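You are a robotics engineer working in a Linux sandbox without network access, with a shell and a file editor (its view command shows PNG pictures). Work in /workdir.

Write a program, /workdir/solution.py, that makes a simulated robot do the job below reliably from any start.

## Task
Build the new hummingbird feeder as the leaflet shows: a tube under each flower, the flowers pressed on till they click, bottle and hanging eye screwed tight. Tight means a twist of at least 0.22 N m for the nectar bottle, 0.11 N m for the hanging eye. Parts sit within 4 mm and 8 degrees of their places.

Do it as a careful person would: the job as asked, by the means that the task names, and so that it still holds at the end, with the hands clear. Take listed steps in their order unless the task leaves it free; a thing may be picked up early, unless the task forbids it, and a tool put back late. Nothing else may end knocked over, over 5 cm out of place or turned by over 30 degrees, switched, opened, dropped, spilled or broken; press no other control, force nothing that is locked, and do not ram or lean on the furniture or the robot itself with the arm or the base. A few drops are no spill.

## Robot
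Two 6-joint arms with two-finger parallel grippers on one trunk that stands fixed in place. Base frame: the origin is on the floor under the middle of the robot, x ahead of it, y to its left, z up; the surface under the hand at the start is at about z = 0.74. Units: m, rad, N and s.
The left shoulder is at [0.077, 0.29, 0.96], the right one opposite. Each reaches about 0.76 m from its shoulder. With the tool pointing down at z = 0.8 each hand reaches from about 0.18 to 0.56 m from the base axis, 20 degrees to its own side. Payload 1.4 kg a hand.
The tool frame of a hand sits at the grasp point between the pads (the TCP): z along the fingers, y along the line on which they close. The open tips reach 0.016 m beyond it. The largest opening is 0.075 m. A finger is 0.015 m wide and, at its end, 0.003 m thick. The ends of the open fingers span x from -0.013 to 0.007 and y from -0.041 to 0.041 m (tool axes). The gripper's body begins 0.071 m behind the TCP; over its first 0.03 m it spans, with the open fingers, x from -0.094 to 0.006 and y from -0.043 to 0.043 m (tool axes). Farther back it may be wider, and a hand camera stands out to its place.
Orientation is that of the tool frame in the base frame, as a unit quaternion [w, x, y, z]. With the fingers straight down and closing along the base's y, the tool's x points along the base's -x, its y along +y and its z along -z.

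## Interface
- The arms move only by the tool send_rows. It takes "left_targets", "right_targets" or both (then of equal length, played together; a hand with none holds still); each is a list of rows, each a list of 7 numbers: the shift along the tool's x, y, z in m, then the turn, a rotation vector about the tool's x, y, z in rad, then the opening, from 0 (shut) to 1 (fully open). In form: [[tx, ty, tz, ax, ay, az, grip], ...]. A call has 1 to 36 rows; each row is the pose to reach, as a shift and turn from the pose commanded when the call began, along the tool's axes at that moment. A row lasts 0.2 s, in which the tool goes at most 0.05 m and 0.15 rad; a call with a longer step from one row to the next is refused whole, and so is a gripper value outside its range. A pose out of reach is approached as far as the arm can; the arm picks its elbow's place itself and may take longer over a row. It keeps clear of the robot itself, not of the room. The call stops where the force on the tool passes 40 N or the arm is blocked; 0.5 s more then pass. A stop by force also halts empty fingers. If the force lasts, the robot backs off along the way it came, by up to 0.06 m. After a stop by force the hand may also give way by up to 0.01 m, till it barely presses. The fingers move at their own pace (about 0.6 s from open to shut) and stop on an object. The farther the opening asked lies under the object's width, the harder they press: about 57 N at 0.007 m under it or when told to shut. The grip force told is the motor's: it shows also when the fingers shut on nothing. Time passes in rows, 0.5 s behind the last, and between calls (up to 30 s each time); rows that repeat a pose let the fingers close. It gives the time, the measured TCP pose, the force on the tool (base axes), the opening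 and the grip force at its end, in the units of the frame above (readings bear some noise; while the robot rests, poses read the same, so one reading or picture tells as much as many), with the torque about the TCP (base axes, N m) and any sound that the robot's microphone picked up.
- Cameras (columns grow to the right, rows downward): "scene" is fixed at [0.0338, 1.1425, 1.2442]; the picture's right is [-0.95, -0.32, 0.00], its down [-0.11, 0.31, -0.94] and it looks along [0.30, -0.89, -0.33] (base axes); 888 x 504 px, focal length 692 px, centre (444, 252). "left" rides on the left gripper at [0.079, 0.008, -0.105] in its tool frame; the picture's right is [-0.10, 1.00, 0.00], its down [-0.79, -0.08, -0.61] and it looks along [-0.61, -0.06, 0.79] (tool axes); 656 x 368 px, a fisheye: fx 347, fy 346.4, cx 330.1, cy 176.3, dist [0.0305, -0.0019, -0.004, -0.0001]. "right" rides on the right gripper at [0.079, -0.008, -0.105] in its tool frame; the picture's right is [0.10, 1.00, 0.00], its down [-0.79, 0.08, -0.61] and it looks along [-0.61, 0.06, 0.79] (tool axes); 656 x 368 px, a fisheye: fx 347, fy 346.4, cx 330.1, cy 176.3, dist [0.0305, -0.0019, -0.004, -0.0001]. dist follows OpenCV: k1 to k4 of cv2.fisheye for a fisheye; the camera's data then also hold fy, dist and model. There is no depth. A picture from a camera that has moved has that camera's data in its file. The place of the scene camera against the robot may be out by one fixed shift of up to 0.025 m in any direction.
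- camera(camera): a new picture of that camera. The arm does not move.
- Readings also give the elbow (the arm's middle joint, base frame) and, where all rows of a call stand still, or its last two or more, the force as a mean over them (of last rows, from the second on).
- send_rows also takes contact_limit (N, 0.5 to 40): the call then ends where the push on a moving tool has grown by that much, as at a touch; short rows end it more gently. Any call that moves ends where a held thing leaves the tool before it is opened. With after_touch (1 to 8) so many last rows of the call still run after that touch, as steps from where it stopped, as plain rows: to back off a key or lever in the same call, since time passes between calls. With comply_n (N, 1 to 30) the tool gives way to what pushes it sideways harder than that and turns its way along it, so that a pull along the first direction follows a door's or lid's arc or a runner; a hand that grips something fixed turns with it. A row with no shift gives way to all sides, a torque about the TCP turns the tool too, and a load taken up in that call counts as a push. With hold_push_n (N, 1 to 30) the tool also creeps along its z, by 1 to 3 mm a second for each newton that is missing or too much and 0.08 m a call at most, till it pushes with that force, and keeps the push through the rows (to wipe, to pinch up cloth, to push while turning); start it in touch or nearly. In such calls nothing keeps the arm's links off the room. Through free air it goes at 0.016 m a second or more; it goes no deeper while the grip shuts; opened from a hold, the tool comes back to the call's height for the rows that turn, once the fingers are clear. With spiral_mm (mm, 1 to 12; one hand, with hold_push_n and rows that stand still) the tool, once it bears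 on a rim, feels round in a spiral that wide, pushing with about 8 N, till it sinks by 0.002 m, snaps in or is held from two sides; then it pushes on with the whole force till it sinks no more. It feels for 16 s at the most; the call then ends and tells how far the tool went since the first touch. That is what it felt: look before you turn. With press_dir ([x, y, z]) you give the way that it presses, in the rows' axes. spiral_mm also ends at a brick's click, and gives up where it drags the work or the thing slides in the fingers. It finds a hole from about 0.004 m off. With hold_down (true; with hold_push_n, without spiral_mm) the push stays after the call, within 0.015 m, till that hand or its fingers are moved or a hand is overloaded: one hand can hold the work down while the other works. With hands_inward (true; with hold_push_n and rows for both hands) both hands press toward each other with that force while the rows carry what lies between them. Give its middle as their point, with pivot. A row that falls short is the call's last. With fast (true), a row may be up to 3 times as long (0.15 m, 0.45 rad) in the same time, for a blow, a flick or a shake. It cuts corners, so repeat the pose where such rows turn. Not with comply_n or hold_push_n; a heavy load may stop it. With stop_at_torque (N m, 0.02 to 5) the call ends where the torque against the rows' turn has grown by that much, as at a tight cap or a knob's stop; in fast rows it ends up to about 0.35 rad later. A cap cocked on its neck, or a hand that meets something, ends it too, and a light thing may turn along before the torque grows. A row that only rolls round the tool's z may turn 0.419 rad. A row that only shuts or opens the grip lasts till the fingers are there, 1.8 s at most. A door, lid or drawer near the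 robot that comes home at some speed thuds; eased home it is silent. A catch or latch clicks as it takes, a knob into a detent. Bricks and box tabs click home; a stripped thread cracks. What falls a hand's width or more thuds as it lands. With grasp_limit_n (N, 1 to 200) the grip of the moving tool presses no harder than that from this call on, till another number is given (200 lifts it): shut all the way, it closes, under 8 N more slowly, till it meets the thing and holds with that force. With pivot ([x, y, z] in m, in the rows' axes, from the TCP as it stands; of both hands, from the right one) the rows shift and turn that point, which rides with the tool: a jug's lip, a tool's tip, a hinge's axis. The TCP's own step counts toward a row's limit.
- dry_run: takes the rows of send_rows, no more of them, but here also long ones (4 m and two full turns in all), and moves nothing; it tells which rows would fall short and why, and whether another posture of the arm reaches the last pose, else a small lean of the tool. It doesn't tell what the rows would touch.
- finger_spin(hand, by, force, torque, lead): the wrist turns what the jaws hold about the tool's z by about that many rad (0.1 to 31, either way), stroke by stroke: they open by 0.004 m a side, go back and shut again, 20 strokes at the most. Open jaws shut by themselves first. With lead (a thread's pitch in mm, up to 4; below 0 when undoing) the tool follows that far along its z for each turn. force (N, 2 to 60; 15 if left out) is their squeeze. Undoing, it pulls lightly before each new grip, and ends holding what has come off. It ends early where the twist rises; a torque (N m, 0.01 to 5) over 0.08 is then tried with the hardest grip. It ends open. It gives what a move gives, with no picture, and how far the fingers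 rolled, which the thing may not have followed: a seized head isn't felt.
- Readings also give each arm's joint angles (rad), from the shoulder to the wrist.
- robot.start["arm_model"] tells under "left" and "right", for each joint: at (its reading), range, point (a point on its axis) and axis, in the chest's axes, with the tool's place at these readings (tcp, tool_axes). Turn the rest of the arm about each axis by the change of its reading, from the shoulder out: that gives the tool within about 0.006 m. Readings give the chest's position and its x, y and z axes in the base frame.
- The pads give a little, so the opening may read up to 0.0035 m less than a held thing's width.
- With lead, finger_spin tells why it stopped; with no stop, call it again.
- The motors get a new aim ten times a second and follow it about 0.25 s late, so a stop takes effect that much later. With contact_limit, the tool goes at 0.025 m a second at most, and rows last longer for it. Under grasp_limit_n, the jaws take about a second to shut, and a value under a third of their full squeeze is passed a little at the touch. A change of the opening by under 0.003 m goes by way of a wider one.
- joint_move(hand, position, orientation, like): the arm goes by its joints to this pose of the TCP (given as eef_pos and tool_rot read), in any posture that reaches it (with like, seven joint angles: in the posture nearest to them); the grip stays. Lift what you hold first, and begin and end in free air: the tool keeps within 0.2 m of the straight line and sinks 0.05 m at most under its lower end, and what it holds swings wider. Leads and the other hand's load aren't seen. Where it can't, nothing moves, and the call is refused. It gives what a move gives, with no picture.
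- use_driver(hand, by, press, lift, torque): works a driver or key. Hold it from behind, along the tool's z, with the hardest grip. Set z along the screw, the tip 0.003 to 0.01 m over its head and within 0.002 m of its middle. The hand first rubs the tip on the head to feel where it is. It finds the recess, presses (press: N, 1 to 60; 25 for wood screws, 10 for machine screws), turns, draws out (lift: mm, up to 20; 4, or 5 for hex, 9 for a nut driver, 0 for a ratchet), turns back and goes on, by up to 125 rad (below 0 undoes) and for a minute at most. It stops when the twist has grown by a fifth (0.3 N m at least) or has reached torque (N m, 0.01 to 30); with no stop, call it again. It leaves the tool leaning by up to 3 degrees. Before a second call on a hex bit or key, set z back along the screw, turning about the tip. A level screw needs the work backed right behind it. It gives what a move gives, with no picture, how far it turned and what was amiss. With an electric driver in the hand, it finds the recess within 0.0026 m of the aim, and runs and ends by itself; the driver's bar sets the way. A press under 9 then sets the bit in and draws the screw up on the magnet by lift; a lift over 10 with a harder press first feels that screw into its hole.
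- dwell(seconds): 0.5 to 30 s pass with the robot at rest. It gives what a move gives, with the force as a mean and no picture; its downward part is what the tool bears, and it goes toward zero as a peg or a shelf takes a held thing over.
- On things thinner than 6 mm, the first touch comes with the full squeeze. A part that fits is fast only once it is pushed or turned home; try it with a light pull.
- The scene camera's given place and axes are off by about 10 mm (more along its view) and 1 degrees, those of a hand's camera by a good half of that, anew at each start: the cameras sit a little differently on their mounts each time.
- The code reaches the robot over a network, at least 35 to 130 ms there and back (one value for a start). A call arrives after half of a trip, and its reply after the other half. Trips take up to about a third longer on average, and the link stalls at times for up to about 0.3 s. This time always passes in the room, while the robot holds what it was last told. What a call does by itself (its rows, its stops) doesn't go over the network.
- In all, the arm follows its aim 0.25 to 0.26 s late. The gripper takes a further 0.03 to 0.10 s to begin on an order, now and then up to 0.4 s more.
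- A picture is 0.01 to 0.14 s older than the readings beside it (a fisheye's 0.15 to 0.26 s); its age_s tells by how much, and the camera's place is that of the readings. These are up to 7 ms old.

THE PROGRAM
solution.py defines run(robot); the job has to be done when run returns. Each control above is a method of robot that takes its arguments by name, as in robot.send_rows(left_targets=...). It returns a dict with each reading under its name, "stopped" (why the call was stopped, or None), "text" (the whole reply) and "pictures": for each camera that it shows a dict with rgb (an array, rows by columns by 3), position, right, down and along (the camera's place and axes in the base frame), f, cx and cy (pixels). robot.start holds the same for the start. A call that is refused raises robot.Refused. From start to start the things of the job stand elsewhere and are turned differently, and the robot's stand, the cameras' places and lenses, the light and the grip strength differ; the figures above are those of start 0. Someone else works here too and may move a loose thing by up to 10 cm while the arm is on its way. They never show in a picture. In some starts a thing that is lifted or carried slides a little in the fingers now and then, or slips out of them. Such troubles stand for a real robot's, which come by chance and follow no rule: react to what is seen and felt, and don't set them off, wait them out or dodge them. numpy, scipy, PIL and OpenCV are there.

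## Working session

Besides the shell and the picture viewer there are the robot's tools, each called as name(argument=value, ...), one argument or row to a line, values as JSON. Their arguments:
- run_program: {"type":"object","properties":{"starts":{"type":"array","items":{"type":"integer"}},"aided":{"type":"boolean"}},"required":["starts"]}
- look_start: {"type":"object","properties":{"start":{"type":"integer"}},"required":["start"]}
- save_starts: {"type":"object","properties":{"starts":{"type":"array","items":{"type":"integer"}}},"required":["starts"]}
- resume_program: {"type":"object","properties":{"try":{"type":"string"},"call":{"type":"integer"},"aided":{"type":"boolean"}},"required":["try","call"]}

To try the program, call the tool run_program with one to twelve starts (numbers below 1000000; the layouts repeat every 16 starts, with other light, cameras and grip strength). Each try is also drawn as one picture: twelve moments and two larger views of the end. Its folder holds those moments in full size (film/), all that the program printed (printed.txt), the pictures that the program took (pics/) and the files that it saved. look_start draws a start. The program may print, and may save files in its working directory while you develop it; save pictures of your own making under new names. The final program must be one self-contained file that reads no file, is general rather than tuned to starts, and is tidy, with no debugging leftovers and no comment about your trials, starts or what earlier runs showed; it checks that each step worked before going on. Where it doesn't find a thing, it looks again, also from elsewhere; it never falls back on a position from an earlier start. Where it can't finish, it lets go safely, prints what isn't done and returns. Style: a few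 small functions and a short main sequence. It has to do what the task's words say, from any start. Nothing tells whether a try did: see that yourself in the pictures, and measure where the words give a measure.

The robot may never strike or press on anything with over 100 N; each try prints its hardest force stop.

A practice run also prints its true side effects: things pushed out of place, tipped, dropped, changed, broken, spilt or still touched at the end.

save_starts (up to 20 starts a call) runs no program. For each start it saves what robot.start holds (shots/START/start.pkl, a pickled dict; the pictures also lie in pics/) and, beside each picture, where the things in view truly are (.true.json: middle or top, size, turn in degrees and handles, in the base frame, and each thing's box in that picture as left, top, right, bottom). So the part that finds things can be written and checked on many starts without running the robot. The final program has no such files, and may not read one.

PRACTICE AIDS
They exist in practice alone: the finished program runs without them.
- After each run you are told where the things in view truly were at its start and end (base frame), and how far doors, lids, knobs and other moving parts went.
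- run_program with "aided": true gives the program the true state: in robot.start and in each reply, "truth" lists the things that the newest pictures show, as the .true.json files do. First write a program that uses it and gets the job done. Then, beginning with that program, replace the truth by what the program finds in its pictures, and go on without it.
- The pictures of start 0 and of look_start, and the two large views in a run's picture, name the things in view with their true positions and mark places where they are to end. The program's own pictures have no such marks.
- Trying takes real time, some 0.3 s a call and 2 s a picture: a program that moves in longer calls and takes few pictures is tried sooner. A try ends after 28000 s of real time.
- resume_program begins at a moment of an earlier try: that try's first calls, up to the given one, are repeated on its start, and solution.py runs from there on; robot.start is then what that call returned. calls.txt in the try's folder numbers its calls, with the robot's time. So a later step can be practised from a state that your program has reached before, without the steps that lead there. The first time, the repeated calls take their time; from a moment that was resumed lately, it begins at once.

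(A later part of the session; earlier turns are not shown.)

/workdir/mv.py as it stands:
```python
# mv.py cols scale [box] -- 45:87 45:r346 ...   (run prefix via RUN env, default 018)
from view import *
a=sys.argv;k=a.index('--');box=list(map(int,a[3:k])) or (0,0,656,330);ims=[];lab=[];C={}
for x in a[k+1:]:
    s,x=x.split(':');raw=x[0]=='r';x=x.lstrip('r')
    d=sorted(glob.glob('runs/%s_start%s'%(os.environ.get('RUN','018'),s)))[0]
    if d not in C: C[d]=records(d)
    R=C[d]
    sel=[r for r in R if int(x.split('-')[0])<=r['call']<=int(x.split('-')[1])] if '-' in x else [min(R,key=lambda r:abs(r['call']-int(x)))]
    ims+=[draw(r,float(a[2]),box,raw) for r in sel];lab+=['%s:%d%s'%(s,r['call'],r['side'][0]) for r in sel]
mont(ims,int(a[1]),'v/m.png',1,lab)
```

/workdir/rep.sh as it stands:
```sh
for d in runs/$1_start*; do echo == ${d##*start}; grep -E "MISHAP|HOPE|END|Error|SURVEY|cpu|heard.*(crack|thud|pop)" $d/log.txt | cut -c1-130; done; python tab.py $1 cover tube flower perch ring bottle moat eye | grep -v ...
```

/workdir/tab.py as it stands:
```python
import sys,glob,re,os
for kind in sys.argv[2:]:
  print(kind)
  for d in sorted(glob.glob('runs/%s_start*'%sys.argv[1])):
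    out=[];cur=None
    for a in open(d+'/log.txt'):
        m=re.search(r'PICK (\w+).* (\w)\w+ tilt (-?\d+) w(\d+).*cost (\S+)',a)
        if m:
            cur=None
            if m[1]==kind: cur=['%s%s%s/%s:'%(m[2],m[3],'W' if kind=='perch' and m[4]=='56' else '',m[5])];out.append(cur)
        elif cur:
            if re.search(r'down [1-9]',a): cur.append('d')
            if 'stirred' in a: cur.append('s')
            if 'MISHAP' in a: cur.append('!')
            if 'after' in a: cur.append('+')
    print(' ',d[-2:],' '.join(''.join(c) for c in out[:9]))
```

run_program(
  starts=[55,57,62,63,48,49,52,61,56,51,59,54],
)

```text
start 55: the program ran to its end; ended at 1683 s after 962 calls; force stops 0; side effects: none; picture: runs/024_start55/film.png
truly, at the start (base frame, m): feeder basin middle [0.484, -0.063, 0.773], turned -90.0 degrees; feeder cover middle [0.505, 0.173, 0.751], turned -87.0 degrees; feed tube middle [0.291, 0.312, 0.756], turned -133.0 degrees; feeder perch middle [0.366, -0.237, 0.765], turned -93.0 degrees; feed tube middle [0.34, -0.007, 0.756], turned -127.0 degrees; feeder perch middle [0.364, -0.283, 0.765], turned -93.0 degrees; feed tube middle [0.651, -0.04, 0.756], turned 104.0 degrees; feeder perch middle [0.361, -0.329, 0.765], turned -93.0 degrees; feed tube middle [0.361, 0.413, 0.756], turned 163.0 degrees; feeder perch middle [0.359, -0.375, 0.765], turned -93.0 degrees; feed tube middle [0.341, -0.044, 0.756], turned -111.0 degrees; feeder perch middle [0.357, -0.421, 0.765], turned -93.0 degrees; seal ring middle [0.442, 0.301, 0.743], turned 85.0 degrees; ant moat middle [0.668, 0.262, 0.753], turned -58.0 degrees; feeder flower middle [0.31, -0.176, 0.75], turned -138.0 degrees; feeder flower middle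 [0.316, -0.103, 0.75], turned -157.0 degrees
truly, at the end (base frame, m): feeder basin middle [0.349, -0.059, 0.773], turned 18.0 degrees; feeder cover middle [0.351, -0.063, 0.779], turned 17.0 degrees; feeder perch middle [0.594, -0.107, 0.744], turned 30.0 degrees; feeder perch middle [0.436, -0.005, 0.767], turned 37.0 degrees; feeder perch middle [0.33, 0.381, 0.761], turned -150.0 degrees; feeder perch middle [0.323, -0.488, 0.761], turned -30.0 degrees; feeder perch middle [0.32, -0.166, 0.767], turned 72.0 degrees; seal ring middle [0.442, 0.301, 0.743], turned 85.0 degrees; ant moat middle [0.668, 0.262, 0.753], turned -58.0 degrees; feeder flower middle [0.392, -0.097, 0.783], turned -46.0 degrees; feeder flower middle [0.336, -0.114, 0.783], turned -15.0 degrees; feeder flower middle [0.337, -0.019, 0.783], turned -128.0 degrees; feeder flower middle [0.393, -0.038, 0.783], turned 58.0 degrees; feeder flower middle [0.302, -0.067, 0.783], turned -83.0 degrees; nectar bottle middle [0.472, -0.558, 0.807], turned -175.0 degrees; hanging eye middle [0.512, -0.236, 0.773], turned -25.0 degrees
Cannot go on: the perch failed too often.
Not done: 5 x perch, 1 x ring, 1 x bottle, 1 x moat, 1 x eye.

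start 57: the program ran to its end; ended at 1527 s after 961 calls; force stops 0; side effects: none; picture: runs/024_start57/film.png
truly, at the start (base frame, m): feeder basin middle [0.438, 0.027, 0.773], turned -15.0 degrees; feeder cover middle [0.597, 0.404, 0.751], turned 164.0 degrees; feed tube middle [0.469, 0.332, 0.756], turned 75.0 degrees; feeder perch middle [0.308, -0.159, 0.765], turned -103.0 degrees; feed tube middle [0.433, 0.191, 0.756], turned -54.0 degrees; feeder perch middle [0.298, -0.203, 0.765], turned -103.0 degrees; feed tube middle [0.256, 0.461, 0.756], turned -27.0 degrees; feeder perch middle [0.287, -0.248, 0.765], turned -103.0 degrees; feed tube middle [0.279, -0.019, 0.756], turned -74.0 degrees; feeder perch middle [0.276, -0.293, 0.765], turned -103.0 degrees; feed tube middle [0.256, 0.254, 0.756], turned -131.0 degrees; feeder perch middle [0.266, -0.338, 0.765], turned -103.0 degrees; seal ring middle [0.581, 0.201, 0.743], turned -173.0 degrees; ant moat middle [0.409, 0.446, 0.753], turned 100.0 degrees; feeder flower middle [0.262, -0.098, 0.75], turned 168.0 degrees; feeder flower middle [0.262, 0.026, 0.75], turned 125.0 degrees
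truly, at the end (base frame, m): feeder basin middle [0.438, 0.023, 0.773], turned -18.0 degrees; feeder cover middle [0.433, 0.015, 0.779], turned 126.0 degrees; feeder perch middle [0.351, -0.045, 0.767], turned -144.0 degrees; feeder perch middle [0.351, 0.078, 0.767], turned -37.0 degrees; feeder perch middle [0.468, -0.083, 0.767], turned -72.0 degrees; feeder perch middle [0.467, 0.115, 0.767], turned -108.0 degrees; feeder perch middle [0.539, 0.016, 0.767], turned 180.0 degrees; ant moat middle [0.436, 0.016, 0.909], turned 41.0 degrees; feeder flower middle [0.452, 0.064, 0.783], turned -105.0 degrees; feeder flower middle [0.396, 0.047, 0.783], turned 135.0 degrees; feeder flower middle [0.486, 0.017, 0.783], turned -180.0 degrees; feeder flower middle [0.451, -0.031, 0.783], turned 6.0 degrees; nectar bottle middle [0.435, 0.016, 0.864], turned -7.0 degrees; hanging eye middle [0.435, 0.016, 0.944], turned -178.0 degrees; tube block middle [0.32, 0.295, 0.749], turned -90.0 degrees; perch block middle [0.288, -0.247, 0.749], turned -103.0 degrees
The feeder is built.

start 62: the program ran to its end; ended at 1501 s after 1054 calls; force stops 0; side effects: none; picture: runs/024_start62/film.png
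truly, at the start (base frame, m): feeder basin middle [0.529, 0.024, 0.773], turned 93.0 degrees; feeder cover middle [0.565, 0.275, 0.751], turned -105.0 degrees; feed tube middle [0.424, 0.424, 0.756], turned -40.0 degrees; feeder perch middle [0.305, -0.154, 0.765], turned -90.0 degrees; feed tube middle [0.448, 0.229, 0.756], turned -176.0 degrees; feeder perch middle [0.305, -0.2, 0.765], turned -90.0 degrees; feed tube middle [0.443, 0.188, 0.756], turned 161.0 degrees; feeder perch middle [0.305, -0.246, 0.765], turned -90.0 degrees; feed tube middle [0.292, 0.294, 0.756], turned 150.0 degrees; feeder perch middle [0.305, -0.292, 0.765], turned -90.0 degrees; feed tube middle [0.433, -0.119, 0.756], turned 73.0 degrees; feeder perch middle [0.305, -0.338, 0.765], turned -90.0 degrees; seal ring middle [0.302, 0.122, 0.743], turned 5.0 degrees; ant moat middle [0.521, 0.485, 0.753], turned -68.0 degrees; feeder flower middle [0.589, -0.387, 0.75], turned -140.0 degrees; feeder flower middle [0.472, -0.387, 0.75], turned -94.0 degrees
truly, at the end (base frame, m): feeder basin middle [0.421, 0.031, 0.773], turned 6.0 degrees; feeder cover middle [0.419, 0.021, 0.779], turned 149.0 degrees; feeder perch middle [0.516, 0.065, 0.767], turned -158.0 degrees; feeder perch middle [0.32, 0.046, 0.767], turned 168.0 degrees; feeder perch middle [0.411, 0.127, 0.767], turned 96.0 degrees; feeder perch middle [0.366, -0.128, 0.744], turned -75.0 degrees; feeder perch middle [0.369, -0.067, 0.767], turned -120.0 degrees; seal ring middle [0.301, 0.124, 0.743], turned 8.0 degrees; ant moat middle [0.521, 0.485, 0.753], turned -68.0 degrees; feeder flower middle [0.395, -0.019, 0.783], turned -142.0 degrees; feeder flower middle [0.454, -0.014, 0.783], turned -24.0 degrees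; feeder flower middle [0.372, 0.035, 0.783], turned -172.0 degrees; feeder flower middle [0.416, 0.074, 0.783], turned 128.0 degrees; feeder flower middle [0.467, 0.044, 0.783], turned 13.0 degrees; nectar bottle middle [0.467, -0.457, 0.807], turned -5.0 degrees; hanging eye middle [0.493, -0.243, 0.761], turned -88.0 degrees
Cannot go on: the perch failed too often.
Not done: 1 x perch, 1 x ring, 1 x bottle, 1 x moat, 1 x eye.

start 63: the program ran to its end; ended at 1969 s after 1210 calls; force stops 0; side effects: none; picture: runs/024_start63/film.png
truly, at the start (base frame, m): feeder basin middle [0.541, -0.016, 0.773], turned -86.0 degrees; feeder cover middle [0.53, 0.259, 0.751], turned 149.0 degrees; feed tube middle [0.478, 0.419, 0.756], turned 8.0 degrees; feeder perch middle [0.354, -0.149, 0.765], turned -105.0 degrees; feed tube middle [0.303, 0.431, 0.756], turned -117.0 degrees; feeder perch middle [0.342, -0.193, 0.765], turned -105.0 degrees; feed tube middle [0.602, 0.406, 0.756], turned 133.0 degrees; feeder perch middle [0.331, -0.238, 0.765], turned -105.0 degrees; feed tube middle [0.29, -0.02, 0.756], turned 126.0 degrees; feeder perch middle [0.319, -0.282, 0.765], turned -105.0 degrees; feed tube middle [0.338, 0.105, 0.756], turned -154.0 degrees; feeder perch middle [0.307, -0.327, 0.765], turned -105.0 degrees; seal ring middle [0.585, 0.424, 0.743], turned 27.0 degrees; ant moat middle [0.669, 0.466, 0.753], turned -105.0 degrees; feeder flower middle [0.343, 0.041, 0.75], turned -32.0 degrees; feeder flower middle [0.352, -0.043, 0.75], turned 47.0 degrees
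truly, at the end (base frame, m): feeder basin middle [0.357, 0.004, 0.773], turned 177.0 degrees; feeder cover middle [0.354, 0.016, 0.779], turned 33.0 degrees; feeder perch middle [0.301, 0.1, 0.767], turned 123.0 degrees; feeder perch middle [0.352, -0.092, 0.767], turned 87.0 degrees; feeder perch middle [0.422, 0.093, 0.767], turned -129.0 degrees; feeder perch middle [0.454, -0.026, 0.767], turned 159.0 degrees; feeder perch middle [0.257, -0.016, 0.767], turned -165.0 degrees; seal ring middle [0.357, 0.012, 0.793], turned -23.0 degrees; ant moat middle [0.358, 0.012, 0.909], turned -172.0 degrees; feeder flower middle [0.388, 0.051, 0.783], turned -129.0 degrees; feeder flower middle [0.33, 0.055, 0.783], turned 30.0 degrees; feeder flower middle [0.308, 0.0, 0.783], turned 160.0 degrees; feeder flower middle [0.353, -0.037, 0.783], turned -56.0 degrees; feeder flower middle [0.403, -0.006, 0.783], turned -111.0 degrees; nectar bottle middle [0.357, 0.012, 0.864], turned 9.0 degrees; hanging eye middle [0.357, 0.012, 0.944], turned 4.0 degrees
The feeder is built.

start 48: the program ran to its end; ended at 1512 s after 919 calls; force stops 0; side effects: none; picture: runs/024_start48/film.png
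truly, at the start (base frame, m): feeder basin middle [0.439, -0.072, 0.773], turned 169.0 degrees; feeder cover middle [0.691, 0.164, 0.751], turned 6.0 degrees; feed tube middle [0.37, 0.402, 0.756], turned 128.0 degrees; feeder perch middle [0.36, -0.263, 0.765], turned -90.0 degrees; feed tube middle [0.281, 0.132, 0.756], turned 107.0 degrees; feeder perch middle [0.36, -0.309, 0.765], turned -90.0 degrees; feed tube middle [0.269, 0.03, 0.756], turned 160.0 degrees; feeder perch middle [0.36, -0.355, 0.765], turned -90.0 degrees; feed tube middle [0.335, 0.379, 0.756], turned -86.0 degrees; feeder perch middle [0.36, -0.401, 0.765], turned -90.0 degrees; feed tube middle [0.314, 0.22, 0.756], turned 134.0 degrees; feeder perch middle [0.36, -0.447, 0.765], turned -90.0 degrees; seal ring middle [0.461, 0.369, 0.743], turned 110.0 degrees; ant moat middle [0.664, 0.349, 0.753], turned -36.0 degrees; feeder flower middle [0.423, -0.361, 0.75], turned -154.0 degrees; feeder flower middle [0.425, -0.425, 0.75], turned -89.0 degrees
truly, at the end (base frame, m): feeder basin middle [0.438, -0.071, 0.773], turned 168.0 degrees; feeder cover middle [0.441, -0.062, 0.779], turned -48.0 degrees; feeder perch middle [0.53, -0.115, 0.767], turned 150.0 degrees; feeder perch middle [0.516, 0.006, 0.767], turned 42.0 degrees; feeder perch middle [0.397, 0.031, 0.767], turned 114.0 degrees; feeder perch middle [0.418, -0.166, 0.767], turned 78.0 degrees; feeder perch middle [0.336, -0.075, 0.767], turned 6.0 degrees; seal ring middle [0.439, -0.064, 0.793], turned 47.0 degrees; ant moat middle [0.441, -0.064, 0.909], turned -100.0 degrees; feeder flower middle [0.389, -0.069, 0.783], turned -51.0 degrees; feeder flower middle [0.428, -0.113, 0.783], turned -69.0 degrees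; feeder flower middle [0.482, -0.089, 0.783], turned -70.0 degrees; feeder flower middle [0.418, -0.018, 0.783], turned 36.0 degrees; feeder flower middle [0.476, -0.031, 0.783], turned 165.0 degrees; nectar bottle middle [0.44, -0.064, 0.864], turned 96.0 degrees; hanging eye middle [0.44, -0.064, 0.944], turned -6.0 degrees
The feeder is built.

start 49: the program ran to its end; ended at 1686 s after 1059 calls; force stops 0; side effects: none; picture: runs/024_start49/film.png
truly, at the start (base frame, m): feeder basin middle [0.511, -0.006, 0.773], turned -92.0 degrees; feeder cover middle [0.623, 0.323, 0.751], turned 153.0 degrees; feed tube middle [0.378, 0.1, 0.756], turned -114.0 degrees; feeder perch middle [0.318, -0.11, 0.765], turned -88.0 degrees; feed tube middle [0.45, 0.185, 0.756], turned -119.0 degrees; feeder perch middle [0.32, -0.156, 0.765], turned -88.0 degrees; feed tube middle [0.364, 0.143, 0.756], turned 53.0 degrees; feeder perch middle [0.321, -0.202, 0.765], turned -88.0 degrees; feed tube middle [0.387, 0.458, 0.756], turned -46.0 degrees; feeder perch middle [0.322, -0.248, 0.765], turned -88.0 degrees; feed tube middle [0.358, 0.044, 0.756], turned -11.0 degrees; feeder perch middle [0.323, -0.294, 0.765], turned -88.0 degrees; seal ring middle [0.296, 0.318, 0.743], turned 3.0 degrees; ant moat middle [0.463, 0.459, 0.753], turned -146.0 degrees; feeder flower middle [0.511, 0.154, 0.75], turned 84.0 degrees; feeder flower middle [0.432, -0.44, 0.75], turned -133.0 degrees
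truly, at the end (base frame, m): feeder basin middle [0.359, 0.052, 0.773], turned 56.0 degrees; feeder cover middle [0.369, 0.048, 0.779], turned -88.0 degrees; feeder perch middle [0.4, -0.05, 0.767], turned 110.0 degrees; feeder perch middle [0.279, 0.107, 0.767], turned 146.0 degrees; feeder perch middle [0.469, 0.052, 0.767], turned 2.0 degrees; feeder perch middle [0.394, 0.148, 0.767], turned 74.0 degrees; feeder perch middle [0.283, -0.016, 0.767], turned 38.0 degrees; seal ring middle [0.366, 0.048, 0.793], turned -63.0 degrees; ant moat middle [0.364, 0.048, 0.909], turned 152.0 degrees; feeder flower middle [0.323, 0.076, 0.783], turned -137.0 degrees; feeder flower middle [0.382, 0.001, 0.783], turned 82.0 degrees; feeder flower middle [0.415, 0.05, 0.783], turned 40.0 degrees; feeder flower middle [0.326, 0.017, 0.783], turned -48.0 degrees; feeder flower middle [0.379, 0.096, 0.783], turned 82.0 degrees; nectar bottle middle [0.365, 0.048, 0.864], turned 67.0 degrees; hanging eye middle [0.365, 0.048, 0.944], turned 179.0 degrees
The feeder is built.

start 52: the program ran to its end; ended at 494 s after 325 calls; force stops 0; side effects: none; picture: runs/024_start52/film.png
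truly, at the start (base frame, m): feeder basin middle [0.493, -0.132, 0.773], turned -82.0 degrees; feeder cover middle [0.573, 0.111, 0.751], turned 106.0 degrees; feed tube middle [0.718, 0.262, 0.756], turned -76.0 degrees; feeder perch middle [0.426, -0.351, 0.765], turned -95.0 degrees; feed tube middle [0.714, 0.122, 0.756], turned 144.0 degrees; feeder perch middle [0.422, -0.396, 0.765], turned -95.0 degrees; feed tube middle [0.351, 0.166, 0.756], turned 141.0 degrees; feeder perch middle [0.418, -0.442, 0.765], turned -95.0 degrees; feed tube middle [0.653, -0.045, 0.756], turned -177.0 degrees; feeder perch middle [0.414, -0.488, 0.765], turned -95.0 degrees; feed tube middle [0.339, -0.134, 0.756], turned 2.0 degrees; feeder perch middle [0.409, -0.534, 0.765], turned -95.0 degrees; seal ring middle [0.702, 0.351, 0.743], turned -156.0 degrees; ant moat middle [0.768, 0.203, 0.753], turned -172.0 degrees; feeder flower middle [0.701, -0.281, 0.75], turned 141.0 degrees; feeder flower middle [0.755, -0.449, 0.75], turned 103.0 degrees
truly, at the end (base frame, m): feeder basin middle [0.403, -0.1, 0.773], turned -6.0 degrees; feeder cover middle [0.399, -0.111, 0.779], turned 138.0 degrees; feeder perch middle [0.426, -0.351, 0.765], turned -95.0 degrees; feed tube middle [0.731, 0.192, 0.746], turned 9.0 degrees; feeder perch middle [0.422, -0.396, 0.765], turned -95.0 degrees; feed tube middle [0.355, -0.088, 0.767], turned -160.0 degrees; feeder perch middle [0.418, -0.442, 0.765], turned -95.0 degrees; feeder perch middle [0.414, -0.488, 0.765], turned -95.0 degrees; feed tube middle [0.368, -0.145, 0.767], turned 89.0 degrees; feeder perch middle [0.409, -0.534, 0.765], turned -95.0 degrees; seal ring middle [0.702, 0.351, 0.743], turned -156.0 degrees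; ant moat middle [0.474, 0.301, 0.753], turned -164.0 degrees; feeder flower middle [0.701, -0.281, 0.75], turned 141.0 degrees; feeder flower middle [0.755, -0.449, 0.75], turned 103.0 degrees; feeder flower middle [0.346, -0.43, 0.75], turned 100.0 degrees; feeder flower middle [0.34, -0.373, 0.75], turned -118.0 degrees
Cannot go on: no hand can get at the tube.
Not done: 3 x tube, 5 x flower, 5 x perch, 1 x ring, 1 x bottle, 1 x moat, 1 x eye.

start 61: the program ran to its end; ended at 1448 s after 927 calls; force stops 0; side effects: none; picture: runs/024_start61/film.png
truly, at the start (base frame, m): feeder basin middle [0.405, -0.075, 0.773], turned -89.0 degrees; feeder cover middle [0.535, 0.175, 0.751], turned -89.0 degrees; feed tube middle [0.456, 0.297, 0.756], turned -166.0 degrees; feeder perch middle [0.308, -0.278, 0.765], turned -89.0 degrees; feed tube middle [0.331, 0.339, 0.756], turned 46.0 degrees; feeder perch middle [0.309, -0.324, 0.765], turned -89.0 degrees; feed tube middle [0.563, 0.325, 0.756], turned 87.0 degrees; feeder perch middle [0.309, -0.371, 0.765], turned -90.0 degrees; feed tube middle [0.422, 0.23, 0.756], turned 54.0 degrees; feeder perch middle [0.311, -0.416, 0.765], turned -89.0 degrees; feed tube middle [0.249, 0.106, 0.756], turned -28.0 degrees; feeder perch middle [0.312, -0.462, 0.765], turned -89.0 degrees; seal ring middle [0.261, 0.375, 0.743], turned -33.0 degrees; ant moat middle [0.372, 0.399, 0.753], turned 111.0 degrees; feeder flower middle [0.246, -0.02, 0.75], turned 115.0 degrees; feeder flower middle [0.567, -0.239, 0.75], turned 96.0 degrees
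truly, at the end (base frame, m): feeder basin middle [0.405, -0.075, 0.773], turned -90.0 degrees; feeder cover middle [0.4, -0.075, 0.779], turned -90.0 degrees; feeder perch middle [0.43, -0.175, 0.767], turned -72.0 degrees; feeder perch middle [0.313, -0.014, 0.767], turned -35.0 degrees; feeder perch middle [0.501, -0.075, 0.767], turned 0.0 degrees; feeder perch middle [0.429, 0.024, 0.767], turned 72.0 degrees; feeder perch middle [0.313, -0.137, 0.767], turned 36.0 degrees; seal ring middle [0.398, -0.074, 0.793], turned -138.0 degrees; ant moat middle [0.397, -0.074, 0.909], turned 48.0 degrees; feeder flower middle [0.412, -0.122, 0.783], turned 60.0 degrees; feeder flower middle [0.356, -0.104, 0.783], turned 138.0 degrees; feeder flower middle [0.356, -0.045, 0.783], turned -9.0 degrees; feeder flower middle [0.412, -0.027, 0.783], turned 166.0 degrees; feeder flower middle [0.447, -0.075, 0.783], turned 51.0 degrees; nectar bottle middle [0.397, -0.075, 0.864], turned 164.0 degrees; hanging eye middle [0.397, -0.075, 0.944], turned -2.0 degrees
The feeder is built.

start 56: the program ran to its end; ended at 1377 s after 848 calls; force stops 0; side effects: none; picture: runs/024_start56/film.png
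truly, at the start (base frame, m): feeder basin middle [0.355, 0.036, 0.773], turned -81.0 degrees; feeder cover middle [0.421, 0.268, 0.751], turned 2.0 degrees; feed tube middle [0.198, 0.375, 0.756], turned 166.0 degrees; feeder perch middle [0.269, -0.136, 0.765], turned -81.0 degrees; feed tube middle [0.217, 0.248, 0.756], turned -156.0 degrees; feeder perch middle [0.276, -0.181, 0.765], turned -81.0 degrees; feed tube middle [0.489, 0.468, 0.756], turned 94.0 degrees; feeder perch middle [0.283, -0.227, 0.765], turned -81.0 degrees; feed tube middle [0.556, 0.353, 0.756], turned 153.0 degrees; feeder perch middle [0.29, -0.272, 0.765], turned -81.0 degrees; feed tube middle [0.367, 0.399, 0.756], turned 171.0 degrees; feeder perch middle [0.297, -0.318, 0.765], turned -81.0 degrees; seal ring middle [0.34, 0.448, 0.743], turned 84.0 degrees; ant moat middle [0.418, 0.484, 0.753], turned 98.0 degrees; feeder flower middle [0.206, -0.184, 0.75], turned 132.0 degrees; feeder flower middle [0.192, -0.024, 0.75], turned 32.0 degrees
truly, at the end (base frame, m): feeder basin middle [0.356, 0.036, 0.773], turned -82.0 degrees; feeder cover middle [0.348, 0.039, 0.779], turned -9.0 degrees; feeder perch middle [0.256, 0.083, 0.767], turned -27.0 degrees; feeder perch middle [0.395, -0.058, 0.767], turned -63.0 degrees; feeder perch middle [0.451, 0.05, 0.767], turned 9.0 degrees; feeder perch middle [0.366, 0.137, 0.767], turned 79.0 degrees; feeder perch middle [0.274, -0.039, 0.767], turned 44.0 degrees; seal ring middle [0.348, 0.035, 0.793], turned 36.0 degrees; ant moat middle [0.348, 0.035, 0.909], turned 37.0 degrees; feeder flower middle [0.355, 0.085, 0.783], turned -82.0 degrees; feeder flower middle [0.397, 0.043, 0.783], turned -63.0 degrees; feeder flower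 middle [0.312, 0.0, 0.783], turned -127.0 degrees; feeder flower middle [0.303, 0.058, 0.783], turned 48.0 degrees; feeder flower middle [0.37, -0.009, 0.783], turned -67.0 degrees; nectar bottle middle [0.348, 0.034, 0.864], turned 146.0 degrees; hanging eye middle [0.348, 0.034, 0.944], turned 5.0 degrees
The feeder is built.

start 51: the program ran to its end; ended at 1280 s after 746 calls; force stops 0; side effects: none; picture: runs/024_start51/film.png
truly, at the start (base frame, m): feeder basin middle [0.54, 0.076, 0.773], turned -85.0 degrees; feeder cover middle [0.629, 0.302, 0.751], turned -87.0 degrees; feed tube middle [0.357, 0.236, 0.756], turned 154.0 degrees; feeder perch middle [0.425, -0.116, 0.765], turned -91.0 degrees; feed tube middle [0.386, 0.106, 0.756], turned 18.0 degrees; feeder perch middle [0.424, -0.162, 0.765], turned -91.0 degrees; feed tube middle [0.488, 0.455, 0.756], turned -90.0 degrees; feeder perch middle [0.423, -0.208, 0.765], turned -91.0 degrees; feed tube middle [0.575, 0.477, 0.756], turned -113.0 degrees; feeder perch middle [0.423, -0.254, 0.765], turned -91.0 degrees; feed tube middle [0.502, 0.255, 0.756], turned 64.0 degrees; feeder perch middle [0.422, -0.3, 0.765], turned -91.0 degrees; seal ring middle [0.351, 0.366, 0.743], turned 115.0 degrees; ant moat middle [0.525, 0.541, 0.753], turned 36.0 degrees; feeder flower middle [0.539, -0.293, 0.75], turned 62.0 degrees; feeder flower middle [0.693, 0.088, 0.75], turned 0.0 degrees
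truly, at the end (base frame, m): feeder basin middle [0.531, 0.076, 0.773], turned -104.0 degrees; feeder cover middle [0.528, 0.078, 0.779], turned -104.0 degrees; feeder perch middle [0.425, -0.116, 0.765], turned -91.0 degrees; feed tube middle [0.527, 0.028, 0.767], turned 23.0 degrees; feeder perch middle [0.424, -0.162, 0.765], turned -91.0 degrees; feeder perch middle [0.423, -0.208, 0.765], turned -91.0 degrees; feeder perch middle [0.423, -0.254, 0.765], turned -91.0 degrees; feeder perch middle [0.422, -0.3, 0.765], turned -91.0 degrees; seal ring middle [0.351, 0.366, 0.743], turned 115.0 degrees; ant moat middle [0.525, 0.541, 0.753], turned 36.0 degrees; feeder flower middle [0.572, 0.066, 0.783], turned -12.0 degrees; feeder flower middle [0.374, 0.498, 0.75], turned 102.0 degrees; feeder flower middle [0.492, 0.117, 0.783], turned -133.0 degrees; feeder flower middle [0.478, 0.06, 0.783], turned -162.0 degrees; feeder flower middle [0.55, 0.121, 0.783], turned 105.0 degrees; nectar bottle middle [0.373, 0.024, 0.807], turned -156.0 degrees
Cannot go on: the flower failed too often.
Not done: 3 x flower, 5 x perch, 1 x ring, 1 x bottle, 1 x moat, 1 x eye.

start 59: the program ran to its end; ended at 1736 s after 1156 calls; force stops 1, the hardest at 40 N; side effects: none; picture: runs/024_start59/film.png
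truly, at the start (base frame, m): feeder basin middle [0.429, -0.116, 0.773], turned -101.0 degrees; feeder cover middle [0.413, 0.125, 0.751], turned -7.0 degrees; feed tube middle [0.19, -0.079, 0.756], turned -163.0 degrees; feeder perch middle [0.297, -0.345, 0.765], turned -88.0 degrees; feed tube middle [0.224, 0.131, 0.756], turned 93.0 degrees; feeder perch middle [0.299, -0.391, 0.765], turned -88.0 degrees; feed tube middle [0.229, -0.121, 0.756], turned -174.0 degrees; feeder perch middle [0.301, -0.437, 0.765], turned -88.0 degrees; feed tube middle [0.28, -0.058, 0.746], turned -137.0 degrees; feeder perch middle [0.303, -0.483, 0.765], turned -88.0 degrees; feed tube middle [0.225, -0.293, 0.756], turned 155.0 degrees; feeder perch middle [0.305, -0.529, 0.765], turned -87.0 degrees; seal ring middle [0.37, 0.327, 0.743], turned -159.0 degrees; ant moat middle [0.566, 0.344, 0.753], turned -132.0 degrees; feeder flower middle [0.253, -0.062, 0.75], turned 164.0 degrees; feeder flower middle [0.292, -0.275, 0.75], turned 150.0 degrees
truly, at the end (base frame, m): feeder basin middle [0.429, -0.116, 0.773], turned -102.0 degrees; feeder cover middle [0.423, -0.11, 0.779], turned -30.0 degrees; feeder perch middle [0.432, -0.218, 0.767], turned 96.0 degrees; feeder perch middle [0.326, -0.158, 0.767], turned 24.0 degrees; feeder perch middle [0.351, -0.038, 0.767], turned -48.0 degrees; feeder perch middle [0.523, -0.136, 0.767], turned -12.0 degrees; feeder perch middle [0.473, -0.024, 0.767], turned 61.0 degrees; seal ring middle [0.422, -0.115, 0.793], turned 144.0 degrees; ant moat middle [0.421, -0.114, 0.909], turned 170.0 degrees; feeder flower middle [0.446, -0.07, 0.783], turned -150.0 degrees; feeder flower middle [0.388, -0.077, 0.783], turned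 150.0 degrees; feeder flower middle [0.427, -0.163, 0.783], turned -50.0 degrees; feeder flower middle [0.376, -0.134, 0.783], turned 165.0 degrees; feeder flower middle [0.47, -0.124, 0.783], turned 169.0 degrees; nectar bottle middle [0.422, -0.115, 0.864], turned 150.0 degrees; hanging eye middle [0.422, -0.115, 0.944], turned -4.0 degrees
The feeder is built.

start 54: the program ran to its end; ended at 1556 s after 988 calls; force stops 0; side effects: none; picture: runs/024_start54/film.png
truly, at the start (base frame, m): feeder basin middle [0.461, 0.042, 0.773], turned -171.0 degrees; feeder cover middle [0.71, 0.386, 0.751], turned -172.0 degrees; feed tube middle [0.413, 0.38, 0.756], turned 32.0 degrees; feeder perch middle [0.314, -0.169, 0.765], turned -93.0 degrees; feed tube middle [0.251, 0.229, 0.756], turned 74.0 degrees; feeder perch middle [0.312, -0.215, 0.765], turned -93.0 degrees; feed tube middle [0.25, 0.167, 0.756], turned -151.0 degrees; feeder perch middle [0.309, -0.261, 0.765], turned -93.0 degrees; feed tube middle [0.239, 0.291, 0.756], turned -58.0 degrees; feeder perch middle [0.306, -0.307, 0.765], turned -93.0 degrees; feed tube middle [0.492, 0.19, 0.756], turned 46.0 degrees; feeder perch middle [0.304, -0.352, 0.765], turned -93.0 degrees; seal ring middle [0.235, 0.387, 0.743], turned -110.0 degrees; ant moat middle [0.419, 0.454, 0.753], turned -88.0 degrees; feeder flower middle [0.442, -0.168, 0.75], turned -180.0 degrees; feeder flower middle [0.257, 0.093, 0.75], turned -131.0 degrees
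truly, at the end (base frame, m): feeder basin middle [0.414, 0.03, 0.773], turned 40.0 degrees; feeder cover middle [0.417, 0.026, 0.779], turned 40.0 degrees; feeder perch middle [0.52, -0.001, 0.767], turned 166.0 degrees; feeder perch middle [0.473, 0.113, 0.767], turned 58.0 degrees; feeder perch middle [0.352, 0.104, 0.767], turned 130.0 degrees; feeder perch middle [0.426, -0.08, 0.767], turned -86.0 degrees; feeder perch middle [0.322, -0.015, 0.767], turned 22.0 degrees; seal ring middle [0.418, 0.024, 0.793], turned -119.0 degrees; ant moat middle [0.419, 0.023, 0.909], turned -160.0 degrees; feeder flower middle [0.422, -0.027, 0.783], turned 48.0 degrees; feeder flower middle [0.446, 0.065, 0.783], turned 136.0 degrees; feeder flower middle [0.468, 0.011, 0.783], turned 34.0 degrees; feeder flower middle [0.373, 0.005, 0.783], turned 3.0 degrees; feeder flower middle [0.387, 0.062, 0.783], turned 64.0 degrees; nectar bottle middle [0.419, 0.024, 0.864], turned -123.0 degrees; hanging eye middle [0.419, 0.024, 0.944], turned 12.0 degrees
The feeder is built.
```

```bash
cd /workdir; sed -i 's/MISHAP|HOPE|END|Error/MISHAP|HOPE|END|DROP|Error/' rep.sh; sh rep.sh 024 | awk '{k=$0; sub(/^[0-9]+ t[0-9]+ /,"",k); if(k==p){n++}else{if(n)print "   x" n+1; n=0; print}; p=k}' | cut -c1-230
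```

```text
== 48
30 t55 SURVEY {} basin(441 -64 773 l0 h42 c2) tube(558 -547 747 l86 h-99 c1)
919 t1512 cpu 53
== 49
31 t58 SURVEY {} basin(505 -5 773 l0 h-2 c2)
1059 t1686 cpu 62
== 51
30 t56 SURVEY {} basin(533 75 773 l0 h5 c2)
293 t453 MISHAP the basin does not show where it was
   x3
458 t742 MISHAP the fingers missed the basin
484 t782 MISHAP the basin does not show where it was
   x7
688 t1175   reply send_rows  {'heard': 'pop'}
   x2
746 t1280 cpu 71
== 52
30 t52 SURVEY {} basin(487 -133 773 l0 h7 c2)
291 t428 MISHAP the tube does not show where it was
325 t494 cpu 36
== 54
30 t53 SURVEY {} basin(460 49 773 l0 h63 c2) bottle(604 -189 797 l44 h1 c2) tube(252 229 756 l0 h-0 c1)
988 t1556 cpu 68
== 55
31 t58 SURVEY {'tube': 4} basin(477 -64 773 l0 h-0 c2)
217 t349 MISHAP the fingers did not get round the tube
560 t856 MISHAP the basin does not show where it was
   x10
837 t1414 MISHAP the perch does not show where it was
   x8
962 t1683 cpu 89
== 56
31 t57 SURVEY {} basin(349 36 773 l0 h9 c2)
848 t1377 cpu 58
== 57
30 t54 SURVEY {'eye': 0} basin(436 20 773 l0 h3 c2)
319 t469 MISHAP the flower does not show where it was
961 t1527 cpu 63
== 59
30 t54 SURVEY {} basin(421 -115 773 l0 h60 c2) bottle(345 -216 766 l89 h-177 c2) tube(279 -57 746 l82 h-99 c2) eye(208 -580 759 l0
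113 t182 MISHAP stopped in row 5 (right hand): the force on the tool passed its limit at 40 N (the readings are from after the sto
626 t900 MISHAP the perch did not go in
   x2
1156 t1736 cpu 94
== 61
30 t54 SURVEY {} basin(399 -76 773 l0 h1 c2) bottle(351 -360 806 l38 h-148 c2)
927 t1448 cpu 57
== 62
31 t56 SURVEY {} basin(537 24 773 l0 h39 c2)
704 t995 MISHAP the perch did not go in
749 t1071 MISHAP the perch does not show where it was
822 t1188 MISHAP the fingers missed the basin
852 t1243 MISHAP the fingers did not get round the basin
1054 t1501 cpu 74
== 63
31 t59 SURVEY {} basin(533 -17 773 l0 h4 c2) tube(288 -18 756 l0 h-0 c1)
571 t881 MISHAP the basin does not show where it was
   x3
1210 t1968 cpu 79
cover
  48 l42/2.3:d+
  49 l28/0.4:d+
  51 l28/0.4:d+
  52 l35/0.7:d+
  54 l42/2.3:d+
  55 l28/0.5:d+
  56 l7/0.1:d+
  57 l21/0.3:d+
  59 r21/0.2:d+
  61 l14/0.2:d+
  62 l14/0.1:d+
  63 l28/0.7:d+
tube
  48 r7/0.0:d+ r7/0.0:d+ l14/0.1:d+ l21/0.4:d+ l35/0.8:d+
  49 r14/0.1:d+ l14/0.1:d+ r21/0.2:d+ l21/0.4:d+ l35/0.8:d+
  51 l14/0.1:d+ l21/0.2:dd+ l21/0.3:d+ l28/0.7:d+ l35/0.8:d+
  52 r7/0.0:d+ r21/0.2:d+ l42/2.1:dddddddddd+ r42/2.8:d+ l56/7.1:!
  54 l7/0.0:d+ l7/0.0:d+ l7/0.1:d+ l14/0.2:d+ l14/0.7:d+
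  55 r7/0.0:dd+ r7/0.0:d+ l28/0.5:d+ l35/1.1:d+ r42/2.4:! r42/3.6:d+
  56 l7/0.0:d+ l7/0.0:d+ l14/0.1:d+ l-14/0.6:d+ l-14/0.6:d+
  57 l7/0.0:d+ l7/0.0:d+ l7/0.0:d+ l21/0.4:d+ l21/0.5:d+
  59 r21/4.1: r28/4.8:!+ r-7/0.3:d+ l21/0.3:dd+ r7/0.5:d+ r0/1.0:d+ r-21/0.8:d+
  61 l7/0.0:d+ r7/0.0:d+ l7/0.0:d+ l14/0.1:d+ l21/0.6:d+
  62 r7/0.0:d+ l7/0.0:d+ l7/0.0:d+ l14/0.1:d+ l14/0.3:d+
  63 l7/0.0:d+ l7/0.0:d+ l14/0.1:d+ l21/0.3:d+ l21/0.6:d+
flower
  48 r0/0.1:d+ r7/0.1:d+ r7/0.2:d+ r21/0.3:d+ r35/1.0:d+
  49 r7/0.1:d+ r7/0.1:dd+ l7/0.1:dddd+ r14/0.1:dddd+ r28/0.9:dd+
  51 r28/0.8:d+ r35/1.3:d+ r35/2.3:!!! r14/2.3: l35/1.0:d+ r14/2.5: l35/1.2:d+ l54/6.6: l14/0.1:!!!
  54 l7/0.0:d+ l7/0.1:d+ r14/0.2:d+ r28/0.7:d+ l35/0.7:d+
  55 r7/0.0:dd+ r7/0.0:dd+ r14/0.1:d+ r21/0.4:d+ r21/0.8:d+
  56 r7/0.1:d+ r7/0.1:d+ r0/0.4:d+ r-14/6.9:dd+ l-14/7.8:d+
  57 r7/0.0:dddd+ l0/0.0:d+ l7/0.1:d+ r14/0.1:! r14/0.1:d+ r21/0.4:dd+
  59 r-7/0.7: r7/0.1:dd+ r7/0.1:d+ r7/0.1:d+ r14/0.1:d+ r14/0.2:d+
  61 r7/0.0:d+ r21/0.2:d+ r21/0.2:d+ r35/0.9:d+ r7/0.9:d+
  62 r7/0.1:dddd+ r7/0.1:d+ r14/0.2:d+ r28/0.5:d+ r28/0.9:d+
  63 l7/0.0:d+ l7/0.1:d+ r28/0.6:d+ r35/1.9:dddd+ r35/2.1: l14/0.2:dd+
perch
  48 r7W/0.2:d+ r7W/0.3:d+ r14W/0.4:ddddd+ r21W/0.6:ddd+ r28W/0.6:d+
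  49 l7W/0.0:d+ l21W/0.2:dd+ r7W/0.2:d+ r7W/0.4:d+ r7W/0.2:d+
  54 l21W/0.1:d+ r7W/0.2:d+ r14W/0.4:dd+ r7W/0.2:d+ r7W/0.4:d+
  55 r7W/0.2:d+ r7W/0.4:dddd+ r7W/0.5:d+ r28W/1.2:d+ r7W/0.2:!!! l7W/0.1:!!! r7W/0.2:!!!! r28W/8.1:! r28W/9.5:
  56 l7W/0.0:d+ l21W/0.1:d+ r7W/0.2:dd+ l28W/0.4:d+ r21W/0.5:d+
  57 r7W/0.1:d+ l28W/0.3:d+ r7W/0.3:d+ l42W/3.5:d+ r28W/2.3:d+
  59 r14W/0.1:d+ r14W/0.1:d+ r7W/0.3:d+ r-7W/1.6:d+ r7W/2.8:dddddddddd!dddddddddd!dddd+
  61 r7W/0.1:dd+ r14W/0.2:d+ r14W/0.3:d+ r7W/0.4:dd+ r7W/0.5:d+
  62 l14W/0.1:d+ r7W/0.2:d+ r7W/0.3:d+ r28W/0.8:d+ r7W/0.2:dddddddddd!d!+
  63 r14W/0.1:d+ l35W/0.6:dd+ r7W/0.1:!!! l7W/0.0:ddd+ l14W/0.3:d+ r21W/0.2:d+ r21W/0.8:dd+ r-14W/0.8:dd+
ring
  48 l21/0.6:d+
  49 l7/0.4:dd+
  54 l0/1.6:d+
  56 l7/0.4:d+
  57 l21/0.5:d+
  59 l28/0.7:d+
  61 l14/0.5:dd+
  63 l21/0.5:d+
bottle
  48 r14/0.0:+++++++
  49 r14/0.1:+++++++
  54 r21/2.7: r14/0.1:+++++++
  56 r7/0.0:+++++++
  57 r21/0.1:++++++++
  59 r28/8.8: r7/0.1:+++++++
  61 r42/0.7: r7/0.0:+++++++
  63 r7/0.0:+++++++
moat
  48 l35/0.5:d+
  49 l14/0.0:d+
  52 l54/2.7:
  54 l21/0.1:d+
  56 l14/0.0:d+
  57 l21/0.2:d+
  59 l35/0.6:d+
  61 l28/0.2:d+
  63 l42/2.1:d+
eye
  48 r21/0.2:+++++++++++++
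  49 r21/0.2:++++++++++++++
  54 l-7/9.5:++++++++++++++
  56 r14/0.1:++++++++
  57 r28/0.2:++++++++++++++
  59 r14/0.1:+++++++++++++
  61 r14/0.1:++++++++++++
  63 r14/0.1:++++++++++++++
```

```bash
cd /workdir && for s in 55 51 63; do grep "MISHAP" runs/024_start$s/log.txt | awk '{printf "%s ",$1}'; echo; done; RUN=024 python mv.py 3 1 -- 55:560 55:567 55:578 63:571 51:293 51:484 51:457 55:837 52:291
```

```text
217 560 587 603 625 671 694 717 765 788 810 837 854 889 902 917 930 945 960 
293 308 323 458 484 533 555 577 618 640 686 
571 593 616 
```

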